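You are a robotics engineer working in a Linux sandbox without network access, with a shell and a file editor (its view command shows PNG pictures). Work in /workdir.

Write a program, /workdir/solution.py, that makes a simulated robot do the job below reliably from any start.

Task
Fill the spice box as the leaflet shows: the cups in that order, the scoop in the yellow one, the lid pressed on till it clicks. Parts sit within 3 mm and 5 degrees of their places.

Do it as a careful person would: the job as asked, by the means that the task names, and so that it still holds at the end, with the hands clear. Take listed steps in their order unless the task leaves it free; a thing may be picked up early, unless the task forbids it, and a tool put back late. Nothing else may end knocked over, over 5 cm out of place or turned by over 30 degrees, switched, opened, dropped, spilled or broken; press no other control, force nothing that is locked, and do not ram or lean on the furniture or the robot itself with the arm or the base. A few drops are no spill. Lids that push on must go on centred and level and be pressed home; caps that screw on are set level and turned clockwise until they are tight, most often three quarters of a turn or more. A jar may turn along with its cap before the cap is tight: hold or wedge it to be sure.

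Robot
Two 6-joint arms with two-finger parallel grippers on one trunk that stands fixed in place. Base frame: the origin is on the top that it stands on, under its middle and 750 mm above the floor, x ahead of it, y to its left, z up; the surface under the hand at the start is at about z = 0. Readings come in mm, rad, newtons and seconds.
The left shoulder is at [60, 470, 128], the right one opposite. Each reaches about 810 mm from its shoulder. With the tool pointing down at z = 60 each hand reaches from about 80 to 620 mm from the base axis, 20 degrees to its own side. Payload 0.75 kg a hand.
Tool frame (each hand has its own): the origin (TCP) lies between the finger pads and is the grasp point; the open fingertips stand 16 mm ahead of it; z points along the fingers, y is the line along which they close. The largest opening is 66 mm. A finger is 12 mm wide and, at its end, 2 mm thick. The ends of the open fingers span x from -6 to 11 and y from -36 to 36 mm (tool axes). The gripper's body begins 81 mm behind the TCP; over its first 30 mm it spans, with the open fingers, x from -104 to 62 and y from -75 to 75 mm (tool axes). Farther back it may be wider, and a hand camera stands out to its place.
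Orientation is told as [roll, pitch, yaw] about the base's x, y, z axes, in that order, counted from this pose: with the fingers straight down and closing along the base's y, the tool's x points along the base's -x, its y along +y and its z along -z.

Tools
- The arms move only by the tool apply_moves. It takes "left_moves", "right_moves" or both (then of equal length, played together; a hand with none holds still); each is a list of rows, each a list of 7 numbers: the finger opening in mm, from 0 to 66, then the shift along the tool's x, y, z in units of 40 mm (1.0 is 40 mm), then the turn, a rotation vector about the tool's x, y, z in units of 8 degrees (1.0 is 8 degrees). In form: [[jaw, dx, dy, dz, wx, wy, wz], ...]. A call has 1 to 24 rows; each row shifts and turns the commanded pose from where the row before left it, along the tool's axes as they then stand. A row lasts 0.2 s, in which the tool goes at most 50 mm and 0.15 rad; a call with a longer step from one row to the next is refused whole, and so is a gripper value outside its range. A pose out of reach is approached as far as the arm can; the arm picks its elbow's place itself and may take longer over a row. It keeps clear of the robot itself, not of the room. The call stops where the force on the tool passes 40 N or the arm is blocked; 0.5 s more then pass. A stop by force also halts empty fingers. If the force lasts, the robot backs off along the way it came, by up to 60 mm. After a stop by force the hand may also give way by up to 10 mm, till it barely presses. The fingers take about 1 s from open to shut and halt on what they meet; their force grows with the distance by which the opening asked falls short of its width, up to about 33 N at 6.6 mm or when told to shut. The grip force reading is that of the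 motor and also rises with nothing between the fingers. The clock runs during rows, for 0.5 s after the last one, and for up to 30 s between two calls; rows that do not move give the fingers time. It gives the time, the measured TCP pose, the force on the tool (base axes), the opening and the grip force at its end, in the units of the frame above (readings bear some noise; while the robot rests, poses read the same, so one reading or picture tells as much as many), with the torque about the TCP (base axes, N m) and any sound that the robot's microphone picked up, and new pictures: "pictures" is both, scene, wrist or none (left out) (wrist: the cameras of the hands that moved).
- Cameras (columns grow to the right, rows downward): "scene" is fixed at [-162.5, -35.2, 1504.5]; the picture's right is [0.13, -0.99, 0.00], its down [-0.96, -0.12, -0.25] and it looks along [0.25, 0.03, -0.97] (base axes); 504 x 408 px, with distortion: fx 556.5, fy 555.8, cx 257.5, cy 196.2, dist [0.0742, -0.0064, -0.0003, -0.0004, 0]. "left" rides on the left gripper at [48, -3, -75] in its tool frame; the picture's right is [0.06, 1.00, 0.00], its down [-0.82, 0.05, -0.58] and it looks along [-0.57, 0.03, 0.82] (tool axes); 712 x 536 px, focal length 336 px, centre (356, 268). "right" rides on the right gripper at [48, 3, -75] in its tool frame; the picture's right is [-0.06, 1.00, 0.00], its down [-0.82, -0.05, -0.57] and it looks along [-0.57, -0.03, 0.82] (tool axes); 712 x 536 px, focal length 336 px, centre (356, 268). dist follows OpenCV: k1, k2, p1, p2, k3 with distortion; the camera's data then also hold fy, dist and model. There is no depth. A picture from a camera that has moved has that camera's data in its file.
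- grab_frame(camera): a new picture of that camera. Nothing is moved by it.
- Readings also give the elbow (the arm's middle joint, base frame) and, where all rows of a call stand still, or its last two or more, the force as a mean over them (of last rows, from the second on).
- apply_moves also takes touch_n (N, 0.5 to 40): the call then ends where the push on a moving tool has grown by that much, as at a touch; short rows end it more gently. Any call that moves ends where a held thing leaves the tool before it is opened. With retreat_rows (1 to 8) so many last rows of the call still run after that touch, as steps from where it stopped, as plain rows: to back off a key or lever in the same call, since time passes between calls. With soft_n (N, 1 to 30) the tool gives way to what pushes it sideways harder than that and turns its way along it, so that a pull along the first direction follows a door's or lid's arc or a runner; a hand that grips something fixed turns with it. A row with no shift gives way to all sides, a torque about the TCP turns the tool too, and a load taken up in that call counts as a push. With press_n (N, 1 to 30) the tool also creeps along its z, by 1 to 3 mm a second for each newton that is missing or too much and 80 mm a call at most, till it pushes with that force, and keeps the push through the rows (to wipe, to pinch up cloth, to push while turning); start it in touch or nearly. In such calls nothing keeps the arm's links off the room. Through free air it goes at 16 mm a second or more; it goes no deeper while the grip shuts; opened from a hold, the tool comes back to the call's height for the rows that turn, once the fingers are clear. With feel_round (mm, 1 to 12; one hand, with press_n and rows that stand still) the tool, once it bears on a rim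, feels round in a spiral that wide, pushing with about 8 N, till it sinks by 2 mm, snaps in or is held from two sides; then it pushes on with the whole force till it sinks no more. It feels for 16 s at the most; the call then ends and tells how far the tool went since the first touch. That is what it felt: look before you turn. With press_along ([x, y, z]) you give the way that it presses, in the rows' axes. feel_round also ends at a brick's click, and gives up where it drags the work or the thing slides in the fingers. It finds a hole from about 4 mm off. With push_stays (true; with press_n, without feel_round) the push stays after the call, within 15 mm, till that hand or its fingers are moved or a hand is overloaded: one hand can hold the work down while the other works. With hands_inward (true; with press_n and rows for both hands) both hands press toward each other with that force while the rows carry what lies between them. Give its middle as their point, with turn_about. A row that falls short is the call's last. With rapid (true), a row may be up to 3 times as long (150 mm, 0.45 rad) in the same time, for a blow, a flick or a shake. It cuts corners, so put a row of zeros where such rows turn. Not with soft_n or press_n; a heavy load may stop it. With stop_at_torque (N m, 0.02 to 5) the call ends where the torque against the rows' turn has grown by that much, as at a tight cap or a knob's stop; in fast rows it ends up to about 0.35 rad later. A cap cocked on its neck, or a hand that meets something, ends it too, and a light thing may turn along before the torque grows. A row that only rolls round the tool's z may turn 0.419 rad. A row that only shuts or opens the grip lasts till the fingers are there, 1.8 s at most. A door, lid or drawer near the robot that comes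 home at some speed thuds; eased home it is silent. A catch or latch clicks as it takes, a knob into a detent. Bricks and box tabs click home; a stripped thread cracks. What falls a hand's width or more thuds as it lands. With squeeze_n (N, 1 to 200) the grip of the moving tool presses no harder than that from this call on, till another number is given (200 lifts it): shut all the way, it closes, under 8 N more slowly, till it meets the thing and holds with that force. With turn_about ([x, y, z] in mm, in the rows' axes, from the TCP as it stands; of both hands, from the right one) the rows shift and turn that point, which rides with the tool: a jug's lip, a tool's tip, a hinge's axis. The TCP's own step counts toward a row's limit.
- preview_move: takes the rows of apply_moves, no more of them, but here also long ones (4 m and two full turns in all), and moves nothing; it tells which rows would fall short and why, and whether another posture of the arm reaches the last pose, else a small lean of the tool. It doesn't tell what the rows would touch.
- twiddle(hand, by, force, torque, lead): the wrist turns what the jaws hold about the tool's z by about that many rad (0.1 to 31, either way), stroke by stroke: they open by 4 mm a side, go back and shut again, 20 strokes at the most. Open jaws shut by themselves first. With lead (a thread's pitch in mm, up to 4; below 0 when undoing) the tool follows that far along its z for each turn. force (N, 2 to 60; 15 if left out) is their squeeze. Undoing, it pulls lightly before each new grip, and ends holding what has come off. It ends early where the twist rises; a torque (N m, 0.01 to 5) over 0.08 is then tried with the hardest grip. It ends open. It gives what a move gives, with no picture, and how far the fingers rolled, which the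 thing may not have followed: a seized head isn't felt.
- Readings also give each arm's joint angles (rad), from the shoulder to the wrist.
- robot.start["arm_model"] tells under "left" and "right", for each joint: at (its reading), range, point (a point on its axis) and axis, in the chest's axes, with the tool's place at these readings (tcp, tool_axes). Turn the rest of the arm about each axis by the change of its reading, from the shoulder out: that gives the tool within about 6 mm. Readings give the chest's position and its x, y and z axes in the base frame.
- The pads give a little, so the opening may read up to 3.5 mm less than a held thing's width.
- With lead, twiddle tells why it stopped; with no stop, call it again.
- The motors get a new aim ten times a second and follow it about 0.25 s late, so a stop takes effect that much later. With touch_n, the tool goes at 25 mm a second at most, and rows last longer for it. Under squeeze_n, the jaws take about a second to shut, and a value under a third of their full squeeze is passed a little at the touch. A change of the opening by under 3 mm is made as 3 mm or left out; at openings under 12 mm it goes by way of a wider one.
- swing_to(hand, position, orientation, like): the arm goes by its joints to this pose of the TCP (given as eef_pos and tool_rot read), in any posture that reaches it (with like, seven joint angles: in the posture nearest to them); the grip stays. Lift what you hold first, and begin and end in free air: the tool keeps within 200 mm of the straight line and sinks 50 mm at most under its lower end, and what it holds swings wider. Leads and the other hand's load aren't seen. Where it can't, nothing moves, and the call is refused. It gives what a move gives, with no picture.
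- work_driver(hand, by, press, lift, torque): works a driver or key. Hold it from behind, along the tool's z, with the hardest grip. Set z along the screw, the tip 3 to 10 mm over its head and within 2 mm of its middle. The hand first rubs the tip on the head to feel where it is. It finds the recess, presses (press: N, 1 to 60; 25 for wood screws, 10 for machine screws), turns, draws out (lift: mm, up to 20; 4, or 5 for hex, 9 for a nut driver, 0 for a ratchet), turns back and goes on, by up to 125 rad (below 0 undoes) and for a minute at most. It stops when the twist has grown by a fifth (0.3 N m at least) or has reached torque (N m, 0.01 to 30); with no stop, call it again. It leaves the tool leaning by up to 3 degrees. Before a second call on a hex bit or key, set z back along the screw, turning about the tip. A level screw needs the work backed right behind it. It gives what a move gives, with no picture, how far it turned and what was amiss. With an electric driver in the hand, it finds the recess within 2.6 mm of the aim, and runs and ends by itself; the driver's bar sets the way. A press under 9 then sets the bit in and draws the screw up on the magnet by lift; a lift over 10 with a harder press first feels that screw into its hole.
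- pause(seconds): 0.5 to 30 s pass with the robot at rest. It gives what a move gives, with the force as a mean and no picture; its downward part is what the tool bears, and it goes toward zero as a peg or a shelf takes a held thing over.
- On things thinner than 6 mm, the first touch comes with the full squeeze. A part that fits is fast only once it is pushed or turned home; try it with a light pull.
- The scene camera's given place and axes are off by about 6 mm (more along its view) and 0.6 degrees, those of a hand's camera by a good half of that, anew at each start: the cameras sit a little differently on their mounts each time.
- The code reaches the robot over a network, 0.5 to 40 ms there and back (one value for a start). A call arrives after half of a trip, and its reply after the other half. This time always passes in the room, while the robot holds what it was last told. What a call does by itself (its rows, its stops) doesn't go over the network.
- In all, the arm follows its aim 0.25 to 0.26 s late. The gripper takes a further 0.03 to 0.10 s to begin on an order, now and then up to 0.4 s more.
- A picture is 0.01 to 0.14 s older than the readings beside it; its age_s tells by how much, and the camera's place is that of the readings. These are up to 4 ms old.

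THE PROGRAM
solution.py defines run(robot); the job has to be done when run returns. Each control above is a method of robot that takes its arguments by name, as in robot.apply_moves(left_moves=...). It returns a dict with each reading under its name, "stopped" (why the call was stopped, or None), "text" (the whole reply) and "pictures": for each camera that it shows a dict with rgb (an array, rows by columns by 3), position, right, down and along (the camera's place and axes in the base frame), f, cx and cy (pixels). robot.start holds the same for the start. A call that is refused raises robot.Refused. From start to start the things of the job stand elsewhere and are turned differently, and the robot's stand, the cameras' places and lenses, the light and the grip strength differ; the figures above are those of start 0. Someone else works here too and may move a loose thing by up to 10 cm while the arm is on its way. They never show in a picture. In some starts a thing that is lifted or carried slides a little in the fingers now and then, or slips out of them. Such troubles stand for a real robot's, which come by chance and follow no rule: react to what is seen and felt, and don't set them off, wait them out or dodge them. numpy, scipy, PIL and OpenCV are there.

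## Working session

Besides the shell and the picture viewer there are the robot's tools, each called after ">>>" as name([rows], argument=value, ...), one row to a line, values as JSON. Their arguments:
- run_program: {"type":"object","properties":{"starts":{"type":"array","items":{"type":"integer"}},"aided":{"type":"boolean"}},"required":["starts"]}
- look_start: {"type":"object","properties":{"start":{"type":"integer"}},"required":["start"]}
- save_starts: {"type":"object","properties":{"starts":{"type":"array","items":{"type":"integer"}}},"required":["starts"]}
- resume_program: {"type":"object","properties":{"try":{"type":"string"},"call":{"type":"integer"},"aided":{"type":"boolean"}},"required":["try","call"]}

Start 0 reads:
t: 0.0
left_eef_pos: [395.6, 469.8, 204.8]
left_tool_rot: [0.002, 0.011, 0.0]
left_force: [-0.3, 0.0, -0.5]
left_wrist_torque: [0.0, 0.01, -0.02]
left_finger_gap: 65.9
left_grasp_force: 0.1
left_joint angles: [0.002, -0.068, 0.0, 1.73, -0.002, 1.492, 0.0]
left_elbow: [98.8, 469.8, 431.0]
right_eef_pos: [266.5, -365.4, 335.6]
right_tool_rot: [-0.004, 0.004, 0.002]
right_force: [0.8, -0.2, -0.5]
right_wrist_torque: [-0.02, -0.03, -0.03]
right_finger_gap: 65.9
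right_grasp_force: 0.1
right_joint angles: [0.469, -0.354, 0.0, 1.567, 0.0, 1.936, 0.466]
right_elbow: [16.9, -492.1, 430.1]
chest position: [0.0, 0.1, 128.2]
chest axes: [[1.0, 0.0004, 0.0], [-0.0004, 1.0, 0.0], [0.0, 0.0, 1.0]]
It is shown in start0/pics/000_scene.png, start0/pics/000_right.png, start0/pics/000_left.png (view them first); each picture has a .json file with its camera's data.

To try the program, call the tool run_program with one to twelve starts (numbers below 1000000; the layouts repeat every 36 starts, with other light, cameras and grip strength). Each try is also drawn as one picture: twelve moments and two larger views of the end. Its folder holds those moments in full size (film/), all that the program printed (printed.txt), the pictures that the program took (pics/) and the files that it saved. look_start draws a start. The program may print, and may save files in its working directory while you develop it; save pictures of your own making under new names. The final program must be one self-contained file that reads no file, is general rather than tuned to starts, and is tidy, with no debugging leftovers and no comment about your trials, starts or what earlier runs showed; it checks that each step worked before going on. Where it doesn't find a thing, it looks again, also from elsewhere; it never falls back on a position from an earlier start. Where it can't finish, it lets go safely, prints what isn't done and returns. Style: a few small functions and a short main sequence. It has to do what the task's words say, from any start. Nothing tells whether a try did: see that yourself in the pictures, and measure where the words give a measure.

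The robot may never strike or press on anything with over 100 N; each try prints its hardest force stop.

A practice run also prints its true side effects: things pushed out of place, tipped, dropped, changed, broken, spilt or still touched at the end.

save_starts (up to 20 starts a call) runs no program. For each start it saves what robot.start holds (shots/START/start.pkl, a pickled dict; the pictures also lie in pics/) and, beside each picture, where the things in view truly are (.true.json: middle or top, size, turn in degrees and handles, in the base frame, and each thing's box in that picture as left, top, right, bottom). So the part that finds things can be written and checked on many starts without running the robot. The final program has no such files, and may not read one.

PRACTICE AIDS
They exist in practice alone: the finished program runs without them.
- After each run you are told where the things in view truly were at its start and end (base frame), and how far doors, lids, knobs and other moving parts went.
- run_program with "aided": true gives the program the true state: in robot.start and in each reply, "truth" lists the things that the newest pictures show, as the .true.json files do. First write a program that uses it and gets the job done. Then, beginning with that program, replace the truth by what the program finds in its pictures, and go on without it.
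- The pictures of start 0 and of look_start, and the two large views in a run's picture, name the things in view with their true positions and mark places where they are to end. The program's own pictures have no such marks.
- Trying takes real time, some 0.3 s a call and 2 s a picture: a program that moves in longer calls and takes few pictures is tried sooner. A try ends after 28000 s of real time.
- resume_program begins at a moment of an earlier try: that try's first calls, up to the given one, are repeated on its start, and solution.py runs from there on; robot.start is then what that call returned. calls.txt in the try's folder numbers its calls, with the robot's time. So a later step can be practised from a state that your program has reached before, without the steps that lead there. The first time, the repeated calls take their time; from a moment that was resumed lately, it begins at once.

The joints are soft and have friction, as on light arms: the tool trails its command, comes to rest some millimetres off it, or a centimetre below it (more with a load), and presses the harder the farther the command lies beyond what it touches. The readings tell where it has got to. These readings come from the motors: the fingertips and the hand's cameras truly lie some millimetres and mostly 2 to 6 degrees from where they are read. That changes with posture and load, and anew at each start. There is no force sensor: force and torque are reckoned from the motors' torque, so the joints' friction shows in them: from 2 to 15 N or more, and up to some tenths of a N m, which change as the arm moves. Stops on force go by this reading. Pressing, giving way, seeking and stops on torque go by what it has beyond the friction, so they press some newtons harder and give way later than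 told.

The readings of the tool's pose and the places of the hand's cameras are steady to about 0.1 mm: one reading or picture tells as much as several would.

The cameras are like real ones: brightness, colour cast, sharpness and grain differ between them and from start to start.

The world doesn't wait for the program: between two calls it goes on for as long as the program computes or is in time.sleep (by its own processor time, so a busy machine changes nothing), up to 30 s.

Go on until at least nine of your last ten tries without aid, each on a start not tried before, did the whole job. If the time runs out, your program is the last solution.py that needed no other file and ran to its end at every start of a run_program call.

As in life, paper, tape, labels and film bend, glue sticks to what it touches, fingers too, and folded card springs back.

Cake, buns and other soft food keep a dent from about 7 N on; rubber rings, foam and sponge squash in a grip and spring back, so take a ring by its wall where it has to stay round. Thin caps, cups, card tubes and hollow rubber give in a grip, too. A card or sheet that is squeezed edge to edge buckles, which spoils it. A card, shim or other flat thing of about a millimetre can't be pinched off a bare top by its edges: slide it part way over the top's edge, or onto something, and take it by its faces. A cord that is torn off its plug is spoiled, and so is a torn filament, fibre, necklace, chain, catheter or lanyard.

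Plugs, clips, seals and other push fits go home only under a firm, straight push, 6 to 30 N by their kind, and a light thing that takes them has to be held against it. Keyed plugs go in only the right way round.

```bash
cd /workdir; ls -laR . | head -50; for f in start0/pics/*.json; do echo $f; cat $f; echo; done; nproc; free -g; python3 -c "import cv2, scipy, numpy; print(cv2.__version__, scipy.__version__, numpy.__version__)"
```

```text
.:
total 16
drwxr-xr-x  4 agent agent 4096 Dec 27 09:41 .
drwxr-xr-x 22 root  root  4096 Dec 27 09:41 ..
drwxr-xr-x  2 agent agent 4096 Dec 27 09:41 pics
drwxr-xr-x  3 agent agent 4096 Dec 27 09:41 start0

./pics:
total 8
drwxr-xr-x 2 agent agent 4096 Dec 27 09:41 .
drwxr-xr-x 4 agent agent 4096 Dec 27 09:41 ..

./start0:
total 12
drwxr-xr-x 3 agent agent 4096 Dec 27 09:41 .
drwxr-xr-x 4 agent agent 4096 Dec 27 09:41 ..
drwxr-xr-x 2 agent agent 4096 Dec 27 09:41 pics

./start0/pics:
total 1360
drwxr-xr-x 2 agent agent   4096 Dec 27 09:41 .
drwxr-xr-x 3 agent agent   4096 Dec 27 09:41 ..
-rw-r--r-- 1 agent agent    195 Jan  1  1970 000_left.json
-rw-r--r-- 1 agent agent 497453 Jan  1  1970 000_left.png
-rw-r--r-- 1 agent agent    198 Jan  1  1970 000_right.json
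-rw-r--r-- 1 agent agent 579827 Jan  1  1970 000_right.png
-rw-r--r-- 1 agent agent    274 Jan  1  1970 000_scene.json
-rw-r--r-- 1 agent agent 289572 Jan  1  1970 000_scene.png
start0/pics/000_left.json
{"position": [349.3, 467.0, 280.1], "right": [-0.0597, 0.9982, 0.0036], "down": [0.8213, 0.0471, 0.5685], "along": [0.5673, 0.0369, -0.8227], "f": 336.4, "cx": 356.0, "cy": 268.0, "age_s": 0.022}
start0/pics/000_right.json
{"position": [219.9, -361.9, 410.7], "right": [0.0578, 0.9983, -0.0015], "down": [0.8182, -0.0465, 0.5732], "along": [0.5721, -0.0343, -0.8195], "f": 336.4, "cx": 356.0, "cy": 268.0, "age_s": 0.023}
start0/pics/000_scene.json
{"position": [-162.5, -35.2, 1504.5], "right": [0.1266, -0.992, 0.0], "down": [-0.96, -0.1225, -0.2519], "along": [0.2499, 0.0319, -0.9678], "f": 556.5, "cx": 257.5, "cy": 196.2, "fy": 555.8, "dist": [0.0742, -0.0064, -0.0003, -0.0004, 0], "model": "radial", "age_s": 0.092}
2
               total        used        free      shared  buff/cache   available
Mem:               3           0           3           0           0           3
Swap:              0           0           0
4.12.0 1.16.1 2.3.5
```

View /workdir/start0/pics/000_scene.png

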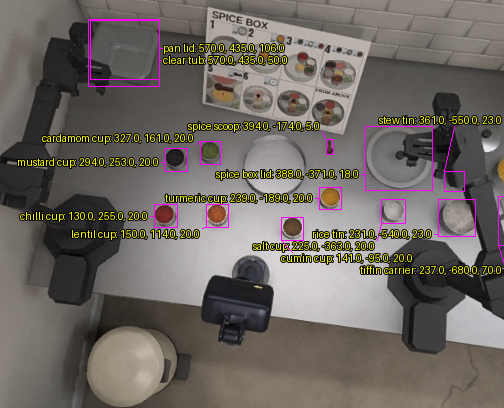

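View /workdir/start0/pics/000_right.png

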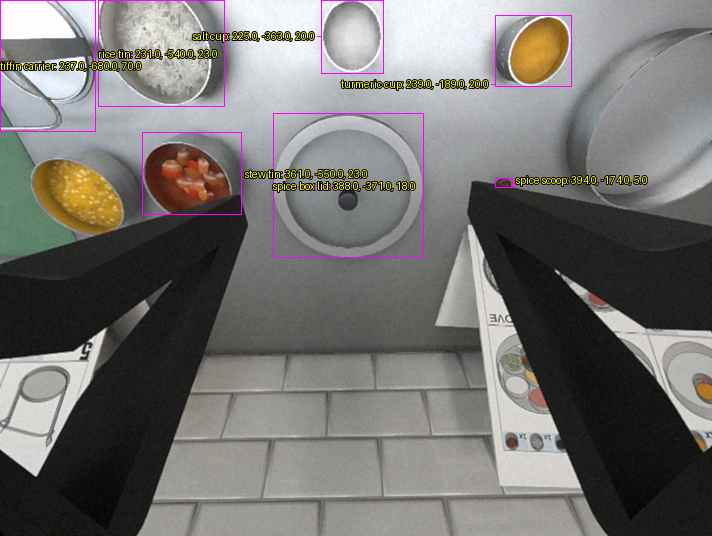

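View /workdir/start0/pics/000_left.png

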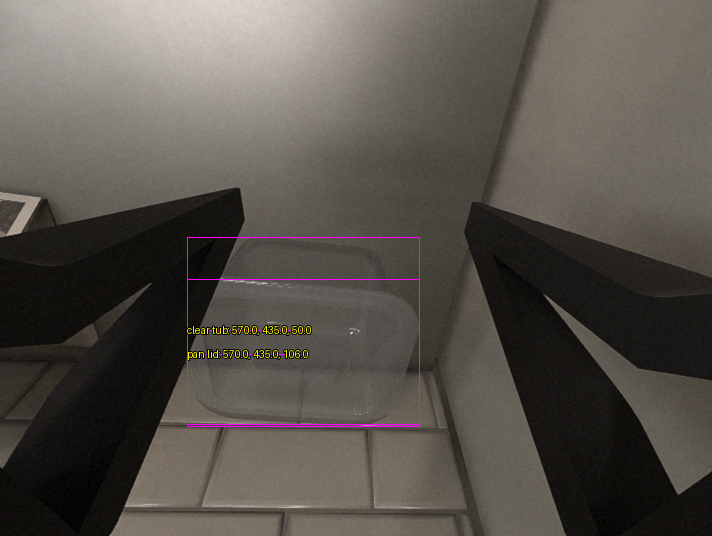

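>>> save_starts(starts=[0,1,2,3,4,5,6,7,8,9,10,11,12,13,14,15,16,17,18,19])

```text
shots/0: start.pkl, pics/000_scene.true.json, pics/000_right.true.json, pics/000_left.true.json
shots/1: start.pkl, pics/000_scene.true.json, pics/000_right.true.json, pics/000_left.true.json
shots/2: start.pkl, pics/000_scene.true.json, pics/000_right.true.json, pics/000_left.true.json
shots/3: start.pkl, pics/000_scene.true.json, pics/000_right.true.json, pics/000_left.true.json
shots/4: start.pkl, pics/000_scene.true.json, pics/000_right.true.json, pics/000_left.true.json
shots/5: start.pkl, pics/000_scene.true.json, pics/000_right.true.json, pics/000_left.true.json
shots/6: start.pkl, pics/000_scene.true.json, pics/000_right.true.json, pics/000_left.true.json
shots/7: start.pkl, pics/000_scene.true.json, pics/000_right.true.json, pics/000_left.true.json
shots/8: start.pkl, pics/000_scene.true.json, pics/000_right.true.json, pics/000_left.true.json
shots/9: start.pkl, pics/000_scene.true.json, pics/000_right.true.json, pics/000_left.true.json
shots/10: start.pkl, pics/000_scene.true.json, pics/000_right.true.json, pics/000_left.true.json
shots/11: start.pkl, pics/000_scene.true.json, pics/000_right.true.json, pics/000_left.true.json
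shots/12: start.pkl, pics/000_scene.true.json, pics/000_right.true.json, pics/000_left.true.json
shots/13: start.pkl, pics/000_scene.true.json, pics/000_right.true.json, pics/000_left.true.json
shots/14: start.pkl, pics/000_scene.true.json, pics/000_right.true.json, pics/000_left.true.json
shots/15: start.pkl, pics/000_scene.true.json, pics/000_right.true.json, pics/000_left.true.json
shots/16: start.pkl, pics/000_scene.true.json, pics/000_right.true.json, pics/000_left.true.json
shots/17: start.pkl, pics/000_scene.true.json, pics/000_right.true.json, pics/000_left.true.json
shots/18: start.pkl, pics/000_scene.true.json, pics/000_right.true.json, pics/000_left.true.json
shots/19: start.pkl, pics/000_scene.true.json, pics/000_right.true.json, pics/000_left.true.json
```

>>> look_start(start=1)

```text
t: 0.0
left_eef_pos: [284.4, 59.1, 262.9]
left_tool_rot: [0.012, 0.007, 0.0]
left_force: [0.0, -0.3, 0.1]
left_wrist_torque: [0.0, 0.0, 0.0]
left_finger_gap: 66.0
left_grasp_force: 0.1
left_joint angles: [1.072, 0.456, 0.0, 0.805, 0.0, 1.894, 1.07]
left_elbow: [148.9, 306.6, 371.1]
right_eef_pos: [294.0, -198.3, 304.1]
right_tool_rot: [-0.009, 0.005, 0.002]
right_force: [-0.4, 0.5, 0.9]
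right_wrist_torque: [0.03, -0.02, 0.01]
right_finger_gap: 66.0
right_grasp_force: 0.1
right_joint angles: [0.86, 0.038, 0.0, 1.269, -0.002, 1.845, 0.857]
right_elbow: [106.0, -416.1, 426.0]
chest position: [0.0, -0.1, 128.1]
chest axes: [[1.0, 0.0004, 0.0], [-0.0004, 1.0, 0.0], [0.0, 0.0, 1.0]]
pictures: runs/002_start1/pics/000_scene.png, runs/002_start1/pics/000_right.png, runs/002_start1/pics/000_left.png
```

```bash
cd /workdir; ls shots/0 shots/0/pics; for f in shots/0/pics/*.true.json; do echo $f; cat $f; echo; done; python3 -c "
import pickle
s=pickle.load(open('shots/0/start.pkl','rb'))
for k,v in s.items():
    if k=='pictures':
        for c,p in v.items(): print(c,{a:(b if a!='rgb' else b.shape) for a,b in p.items()})
    else: print(k,repr(v))
"
```

```text
shots/0:
pics
start.pkl

shots/0/pics:
000_left.json
000_left.png
000_left.true.json
000_right.json
000_right.png
000_right.true.json
000_scene.json
000_scene.png
000_scene.true.json
shots/0/pics/000_left.true.json
{"time_s": 0.0, "things": [{"name": "turmeric cup", "centre": [239.0, -189.0, 20.0], "size": [56.0, 56.0, 40.0], "yaw": -5.0, "tilt": 0, "foot_top_z": [0.0, 40.0]}, {"name": "chilli cup", "centre": [130.0, 255.0, 20.0], "size": [56.0, 56.0, 40.0], "yaw": -85.0, "tilt": 0, "foot_top_z": [0.0, 40.0]}, {"name": "salt cup", "centre": [225.0, -363.0, 20.0], "size": [56.0, 56.0, 40.0], "yaw": -143.0, "tilt": 0, "foot_top_z": [0.0, 40.0]}, {"name": "cardamom cup", "centre": [327.0, 161.0, 20.0], "size": [56.0, 56.0, 40.0], "yaw": 152.0, "tilt": 0, "foot_top_z": [0.0, 40.0]}, {"name": "lentil cup", "centre": [150.0, 114.0, 20.0], "size": [56.0, 56.0, 40.0], "yaw": 103.0, "tilt": 0, "foot_top_z": [0.0, 40.0]}, {"name": "mustard cup", "centre": [294.0, 253.0, 20.0], "size": [56.0, 56.0, 40.0], "yaw": 111.0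, "tilt": 0, "foot_top_z": [0.0, 40.0]}, {"name": "cumin cup", "centre": [141.0, -95.0, 20.0], "size": [56.0, 56.0, 40.0], "yaw": -70.0, "tilt": 0, "foot_top_z": [0.0, 40.0]}, {"name": "spice scoop", "centre": [394.0, -174.0, 5.0], "size": [44.0, 20.0, 10.0], "yaw": 7.0, "tilt": 0, "foot_top_z": [0.0, 11.0]}, {"name": "spice box lid", "centre": [388.0, -371.0, 18.0], "size": [185.0, 185.0, 36.0], "yaw": -6.0, "tilt": 0, "foot_top_z": [0.0, 36.0]}, {"name": "pan lid", "centre": [570.0, 435.0, 106.0], "size": [176.0, 162.0, 18.0], "yaw": -94.0, "tilt": 0, "foot_top_z": [97.0, 115.0], "handles": [[570.0, 435.0, 114.0]], "box": [187, 279, 419, 426]}, {"name": "clear tub", "centre": [570.0, 435.0, 50.0], "size": [176.0, 162.0, 100.0], "yaw": -94.0, "tilt": 0, "foot_top_z": [0.0, 100.0], "box": [187, 237, 419, 424]}, {"name": "rice tin", "centre": [231.0, -540.0, 23.0], "size": [96.0, 96.0, 46.0], "yaw": -90.0, "tilt": 0, "foot_top_z": [0.0, 46.0]}, {"name": "stew tin", "centre": [361.0, -550.0, 23.0], "size": [96.0, 96.0, 46.0], "yaw": -90.0, "tilt": 0, "foot_top_z": [0.0, 46.0]}, {"name": "tiffin carrier", "centre": [237.0, -680.0, 70.0], "size": [113.0, 117.0, 140.0], "yaw": -90.0, "tilt": 0, "foot_top_z": [0.0, 140.0]}]}
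shots/0/pics/000_right.true.json
{"time_s": 0.0, "things": [{"name": "turmeric cup", "centre": [239.0, -189.0, 20.0], "size": [56.0, 56.0, 40.0], "yaw": -5.0, "tilt": 0, "foot_top_z": [0.0, 40.0], "box": [495, 15, 571, 86]}, {"name": "chilli cup", "centre": [130.0, 255.0, 20.0], "size": [56.0, 56.0, 40.0], "yaw": -85.0, "tilt": 0, "foot_top_z": [0.0, 40.0]}, {"name": "salt cup", "centre": [225.0, -363.0, 20.0], "size": [56.0, 56.0, 40.0], "yaw": -143.0, "tilt": 0, "foot_top_z": [0.0, 40.0], "box": [321, 0, 383, 73]}, {"name": "cardamom cup", "centre": [327.0, 161.0, 20.0], "size": [56.0, 56.0, 40.0], "yaw": 152.0, "tilt": 0, "foot_top_z": [0.0, 40.0]}, {"name": "lentil cup", "centre": [150.0, 114.0, 20.0], "size": [56.0, 56.0, 40.0], "yaw": 103.0, "tilt": 0, "foot_top_z": [0.0, 40.0]}, {"name": "mustard cup", "centre": [294.0, 253.0, 20.0], "size": [56.0, 56.0, 40.0], "yaw": 111.0, "tilt": 0, "foot_top_z": [0.0, 40.0]}, {"name": "cumin cup", "centre": [141.0, -95.0, 20.0], "size": [56.0, 56.0, 40.0], "yaw": -70.0, "tilt": 0, "foot_top_z": [0.0, 40.0]}, {"name": "spice scoop", "centre": [394.0, -174.0, 5.0], "size": [44.0, 20.0, 10.0], "yaw": 7.0, "tilt": 0, "foot_top_z": [0.0, 11.0], "box": [495, 178, 512, 187]}, {"name": "spice box lid", "centre": [388.0, -371.0, 18.0], "size": [185.0, 185.0, 36.0], "yaw": -6.0, "tilt": 0, "foot_top_z": [0.0, 36.0], "box": [273, 113, 423, 257]}, {"name": "pan lid", "centre": [570.0, 435.0, 106.0], "size": [176.0, 162.0, 18.0], "yaw": -94.0, "tilt": 0, "foot_top_z": [97.0, 115.0], "handles": [[570.0, 435.0, 114.0]]}, {"name": "clear tub", "centre": [570.0, 435.0, 50.0], "size": [176.0, 162.0, 100.0], "yaw": -94.0, "tilt": 0, "foot_top_z": [0.0, 100.0]}, {"name": "rice tin", "centre": [231.0, -540.0, 23.0], "size": [96.0, 96.0, 46.0], "yaw":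 -90.0, "tilt": 0, "foot_top_z": [0.0, 46.0], "box": [98, 0, 224, 106]}, {"name": "stew tin", "centre": [361.0, -550.0, 23.0], "size": [96.0, 96.0, 46.0], "yaw": -90.0, "tilt": 0, "foot_top_z": [0.0, 46.0], "box": [142, 132, 241, 214]}, {"name": "tiffin carrier", "centre": [237.0, -680.0, 70.0], "size": [113.0, 117.0, 140.0], "yaw": -90.0, "tilt": 0, "foot_top_z": [0.0, 140.0], "box": [0, 0, 95, 131]}]}
shots/0/pics/000_scene.true.json
{"time_s": 0.0, "things": [{"name": "turmeric cup", "centre": [239.0, -189.0, 20.0], "size": [56.0, 56.0, 40.0], "yaw": -5.0, "tilt": 0, "foot_top_z": [0.0, 40.0], "box": [319, 187, 341, 209]}, {"name": "chilli cup", "centre": [130.0, 255.0, 20.0], "size": [56.0, 56.0, 40.0], "yaw": -85.0, "tilt": 0, "foot_top_z": [0.0, 40.0], "box": [154, 204, 177, 227]}, {"name": "salt cup", "centre": [225.0, -363.0, 20.0], "size": [56.0, 56.0, 40.0], "yaw": -143.0, "tilt": 0, "foot_top_z": [0.0, 40.0], "box": [381, 199, 405, 223]}, {"name": "cardamom cup", "centre": [327.0, 161.0, 20.0], "size": [56.0, 56.0, 40.0], "yaw": 152.0, "tilt": 0, "foot_top_z": [0.0, 40.0], "box": [200, 141, 220, 164]}, {"name": "lentil cup", "centre": [150.0, 114.0, 20.0], "size": [56.0, 56.0, 40.0], "yaw": 103.0, "tilt": 0, "foot_top_z": [0.0, 40.0], "box": [206, 204, 228, 227]}, {"name": "mustard cup", "centre": [294.0, 253.0, 20.0], "size": [56.0, 56.0, 40.0], "yaw": 111.0, "tilt": 0, "foot_top_z": [0.0, 40.0], "box": [165, 148, 187, 171]}, {"name": "cumin cup", "centre": [141.0, -95.0, 20.0], "size": [56.0, 56.0, 40.0], "yaw": -70.0, "tilt": 0, "foot_top_z": [0.0, 40.0], "box": [281, 217, 303, 240]}, {"name": "spice scoop", "centre": [394.0, -174.0, 5.0], "size": [44.0, 20.0, 10.0], "yaw": 7.0, "tilt": 0, "foot_top_z": [0.0, 11.0], "box": [326, 139, 333, 154]}, {"name": "spice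 box lid", "centre": [388.0, -371.0, 18.0], "size": [185.0, 185.0, 36.0], "yaw": -6.0, "tilt": 0, "foot_top_z": [0.0, 36.0], "box": [365, 126, 432, 190]}, {"name": "pan lid", "centre": [570.0, 435.0, 106.0], "size": [176.0, 162.0, 18.0], "yaw": -94.0, "tilt": 0, "foot_top_z": [97.0, 115.0], "handles": [[570.0, 435.0, 114.0]], "box": [90, 20, 159, 79]}, {"name": "clear tub", "centre": [570.0, 435.0, 50.0], "size": [176.0, 162.0, 100.0], "yaw": -94.0, "tilt": 0, "foot_top_z": [0.0, 100.0], "box": [88, 19, 159, 86]}, {"name": "rice tin", "centre": [231.0, -540.0, 23.0], "size": [96.0, 96.0, 46.0], "yaw": -90.0, "tilt": 0, "foot_top_z": [0.0, 46.0], "box": [438, 199, 475, 236]}, {"name": "stew tin", "centre": [361.0, -550.0, 23.0], "size": [96.0, 96.0, 46.0], "yaw": -90.0, "tilt": 0, "foot_top_z": [0.0, 46.0], "box": [444, 171, 464, 191]}, {"name": "tiffin carrier", "centre": [237.0, -680.0, 70.0], "size": [113.0, 117.0, 140.0], "yaw": -90.0, "tilt": 0, "foot_top_z": [0.0, 140.0], "box": [498, 196, 522, 245]}]}
stopped None
text 't: 0.0\nleft_eef_pos: [395.6, 469.8, 204.8]\nleft_tool_rot: [0.002, 0.011, 0.0]\nleft_force: [-0.3, 0.0, -0.5]\nleft_wrist_torque: [0.0, 0.01, -0.02]\nleft_finger_gap: 65.9\nleft_grasp_force: 0.1\nleft_joint angles: [0.002, -0.068, 0.0, 1.73, -0.002, 1.492, 0.0]\nleft_elbow: [98.8, 469.8, 431.0]\nright_eef_pos: [266.5, -365.4, 335.6]\nright_tool_rot: [-0.004, 0.004, 0.002]\nright_force: [0.8, -0.2, -0.5]\nright_wrist_torque: [-0.02, -0.03, -0.03]\nright_finger_gap: 65.9\nright_grasp_force: 0.1\nright_joint angles: [0.469, -0.354, 0.0, 1.567, 0.0, 1.936, 0.466]\nright_elbow: [16.9, -492.1, 430.1]\nchest position: [0.0, 0.1, 128.2]\nchest axes: [[1.0, 0.0004, 0.0], [-0.0004, 1.0, 0.0], [0.0, 0.0, 1.0]]'
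t 0.0
left_eef_pos [395.6, 469.8, 204.8]
left_tool_rot [0.002, 0.011, 0.0]
left_force [-0.3, 0.0, -0.5]
left_wrist_torque [0.0, 0.01, -0.02]
left_finger_gap 65.9
left_grasp_force 0.1
left_joint angles [0.002, -0.068, 0.0, 1.73, -0.002, 1.492, 0.0]
left_elbow [98.8, 469.8, 431.0]
right_eef_pos [266.5, -365.4, 335.6]
right_tool_rot [-0.004, 0.004, 0.002]
right_force [0.8, -0.2, -0.5]
right_wrist_torque [-0.02, -0.03, -0.03]
right_finger_gap 65.9
right_grasp_force 0.1
right_joint angles [0.469, -0.354, 0.0, 1.567, 0.0, 1.936, 0.466]
right_elbow [16.9, -492.1, 430.1]
chest position [0.0, 0.1, 128.2]
chest axes [[1.0, 0.0004, 0.0], [-0.0004, 1.0, 0.0], [0.0, 0.0, 1.0]]
scene {'position': array([-162.5,  -35.2, 1504.5]), 'right': array([ 0.1266, -0.992 ,  0.    ]), 'down': array([-0.96  , -0.1225, -0.2519]), 'along': array([ 0.2499,  0.0319, -0.9678]), 'f': 556.5, 'cx': 257.5, 'cy': 196.2, 'fy': 555.8, 'dist': array([ 0.0742, -0.0064, -0.0003, -0.0004,  0.    ]), 'model': 'radial', 'age_s': 0.092, 'rgb': (408, 504, 3)}
right {'position': array([ 219.9, -361.9,  410.7]), 'right': array([ 0.0578,  0.9983, -0.0015]), 'down': array([ 0.8182, -0.0465,  0.5732]), 'along': array([ 0.5721, -0.0343, -0.8195]), 'f': 336.4, 'cx': 356.0, 'cy': 268.0, 'age_s': 0.023, 'rgb': (536, 712, 3)}
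left {'position': array([349.3, 467. , 280.1]), 'right': array([-0.0597,  0.9982,  0.0036]), 'down': array([0.8213, 0.0471, 0.5685]), 'along': array([ 0.5673,  0.0369, -0.8227]), 'f': 336.4, 'cx': 356.0, 'cy': 268.0, 'age_s': 0.022, 'rgb': (536, 712, 3)}
arm_model {'left': {'at': [0.00227, -0.06842, 0.0, 1.72927, -0.00157, 1.49173, 0.00052], 'range': [[-3.05433, 3.05433], [-1.81514, 1.22173], [0.0, 0.0], [0.03491, 3.10669], [-3.05433, 3.05433], [-1.8326, 2.19911], [-3.05433, 3.05433]], 'point': [[60.0, 470.0, -48.0], [60.0, 470.0, 0.0], [60.0, 470.0, 0.0], [98.9, 469.9, 303.4], [298.1, 469.5, 285.4], [397.7, 469.3, 276.4], [396.5, 469.4, 171.6]], 'axis': [[0.0, 0.0, -1.0], [0.0022, 1.0, 0.0], [0.0, 0.0, 0.0], [0.0022, 1.0, 0.0], [-0.9959, 0.0022, 0.0901], [0.0024, 1.0, 0.0015], [0.0112, -0.0015, 0.9999]], 'slides': [False, False, False, False, False, False, False], 'tcp': [395.5, 469.6, 76.7], 'tool_axes': [[-0.9999, 0.001, 0.0104], [0.001, 1.0, 0.0015], [-0.0104, 0.0015, -0.9999]]}, 'right': {'at': [0.4688, -0.35465, 0.0, 1.56713, -0.00035, 1.93487, 0.4667], 'range': [[-3.05433, 3.05433], [-1.81514, 1.22173], [0.0, 0.0], [0.03491, 3.10669], [-3.05433, 3.05433], [-1.8326, 2.19911], [-3.05433, 3.05433]], 'point': [[60.0, -470.0, -48.0], [60.0, -470.0, 0.0], [60.0, -470.0, 0.0], [16.9, -491.8, 302.0], [184.0, -407.2, 372.2], [267.5, -364.9, 407.2], [267.0, -365.2, 302.5]], 'axis': [[0.0, 0.0, 1.0], [-0.4518, 0.8921, 0.0], [0.0, 0.0, 0.0], [-0.4518, 0.8921, 0.0], [0.8355, 0.4231, 0.3506], [-0.4517, 0.8922, -0.0003], [-0.005, -0.0029, -1.0]], 'slides': [False, False, False, False, False, False, False], 'tcp': [266.6, -365.5, 207.5], 'tool_axes': [[-1.0, -0.001, 0.0043], [-0.001, 1.0, -0.0029], [-0.0042, -0.0029, -1.0]]}}
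```

>>> save_starts(starts=[20,21,22,23,24,25,26,27,28,29,30,31,32,33,34,35])

```text
shots/20: start.pkl, pics/000_scene.true.json, pics/000_right.true.json, pics/000_left.true.json
shots/21: start.pkl, pics/000_scene.true.json, pics/000_right.true.json, pics/000_left.true.json
shots/22: start.pkl, pics/000_scene.true.json, pics/000_right.true.json, pics/000_left.true.json
shots/23: start.pkl, pics/000_scene.true.json, pics/000_right.true.json, pics/000_left.true.json
shots/24: start.pkl, pics/000_scene.true.json, pics/000_right.true.json, pics/000_left.true.json
shots/25: start.pkl, pics/000_scene.true.json, pics/000_right.true.json, pics/000_left.true.json
shots/26: start.pkl, pics/000_scene.true.json, pics/000_right.true.json, pics/000_left.true.json
shots/27: start.pkl, pics/000_scene.true.json, pics/000_right.true.json, pics/000_left.true.json
shots/28: start.pkl, pics/000_scene.true.json, pics/000_right.true.json, pics/000_left.true.json
shots/29: start.pkl, pics/000_scene.true.json, pics/000_right.true.json, pics/000_left.true.json
shots/30: start.pkl, pics/000_scene.true.json, pics/000_right.true.json, pics/000_left.true.json
shots/31: start.pkl, pics/000_scene.true.json, pics/000_right.true.json, pics/000_left.true.json
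shots/32: start.pkl, pics/000_scene.true.json, pics/000_right.true.json, pics/000_left.true.json
shots/33: start.pkl, pics/000_scene.true.json, pics/000_right.true.json, pics/000_left.true.json
shots/34: start.pkl, pics/000_scene.true.json, pics/000_right.true.json, pics/000_left.true.json
shots/35: start.pkl, pics/000_scene.true.json, pics/000_right.true.json, pics/000_left.true.json
```

```bash
cd /workdir; mkdir -p dev; cat > dev/montage.py <<'E'
import cv2, numpy as np, sys
def mont(files,cols,out,scale=1.0,labels=None):
    ims=[cv2.imread(f) if isinstance(f,str) else f for f in files]
    ims=[cv2.resize(i,None,fx=scale,fy=scale,interpolation=cv2.INTER_AREA if scale<1 else cv2.INTER_CUBIC) for i in ims]
    h=max(i.shape[0] for i in ims); w=max(i.shape[1] for i in ims)
    rows=(len(ims)+cols-1)//cols
    M=np.zeros((rows*h,cols*w,3),np.uint8)
    for k,i in enumerate(ims):
        M[k//cols*h:k//cols*h+i.shape[0],k%cols*w:k%cols*w+i.shape[1]]=i
        if labels: cv2.putText(M,str(labels[k]),(k%cols*w+4,k//cols*h+18),0,0.6,(0,255,255),2)
    cv2.imwrite(out,M)
E
python3 -c "
import sys; sys.path.insert(0,'dev')
from montage import *
for k in range(3):
    r=range(12*k,12*k+12)
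    mont([f'shots/{s}/pics/000_scene.png' for s in r],4,f'dev/m{k}.png',1.0,list(r))
"
```

```text
(no output)
```

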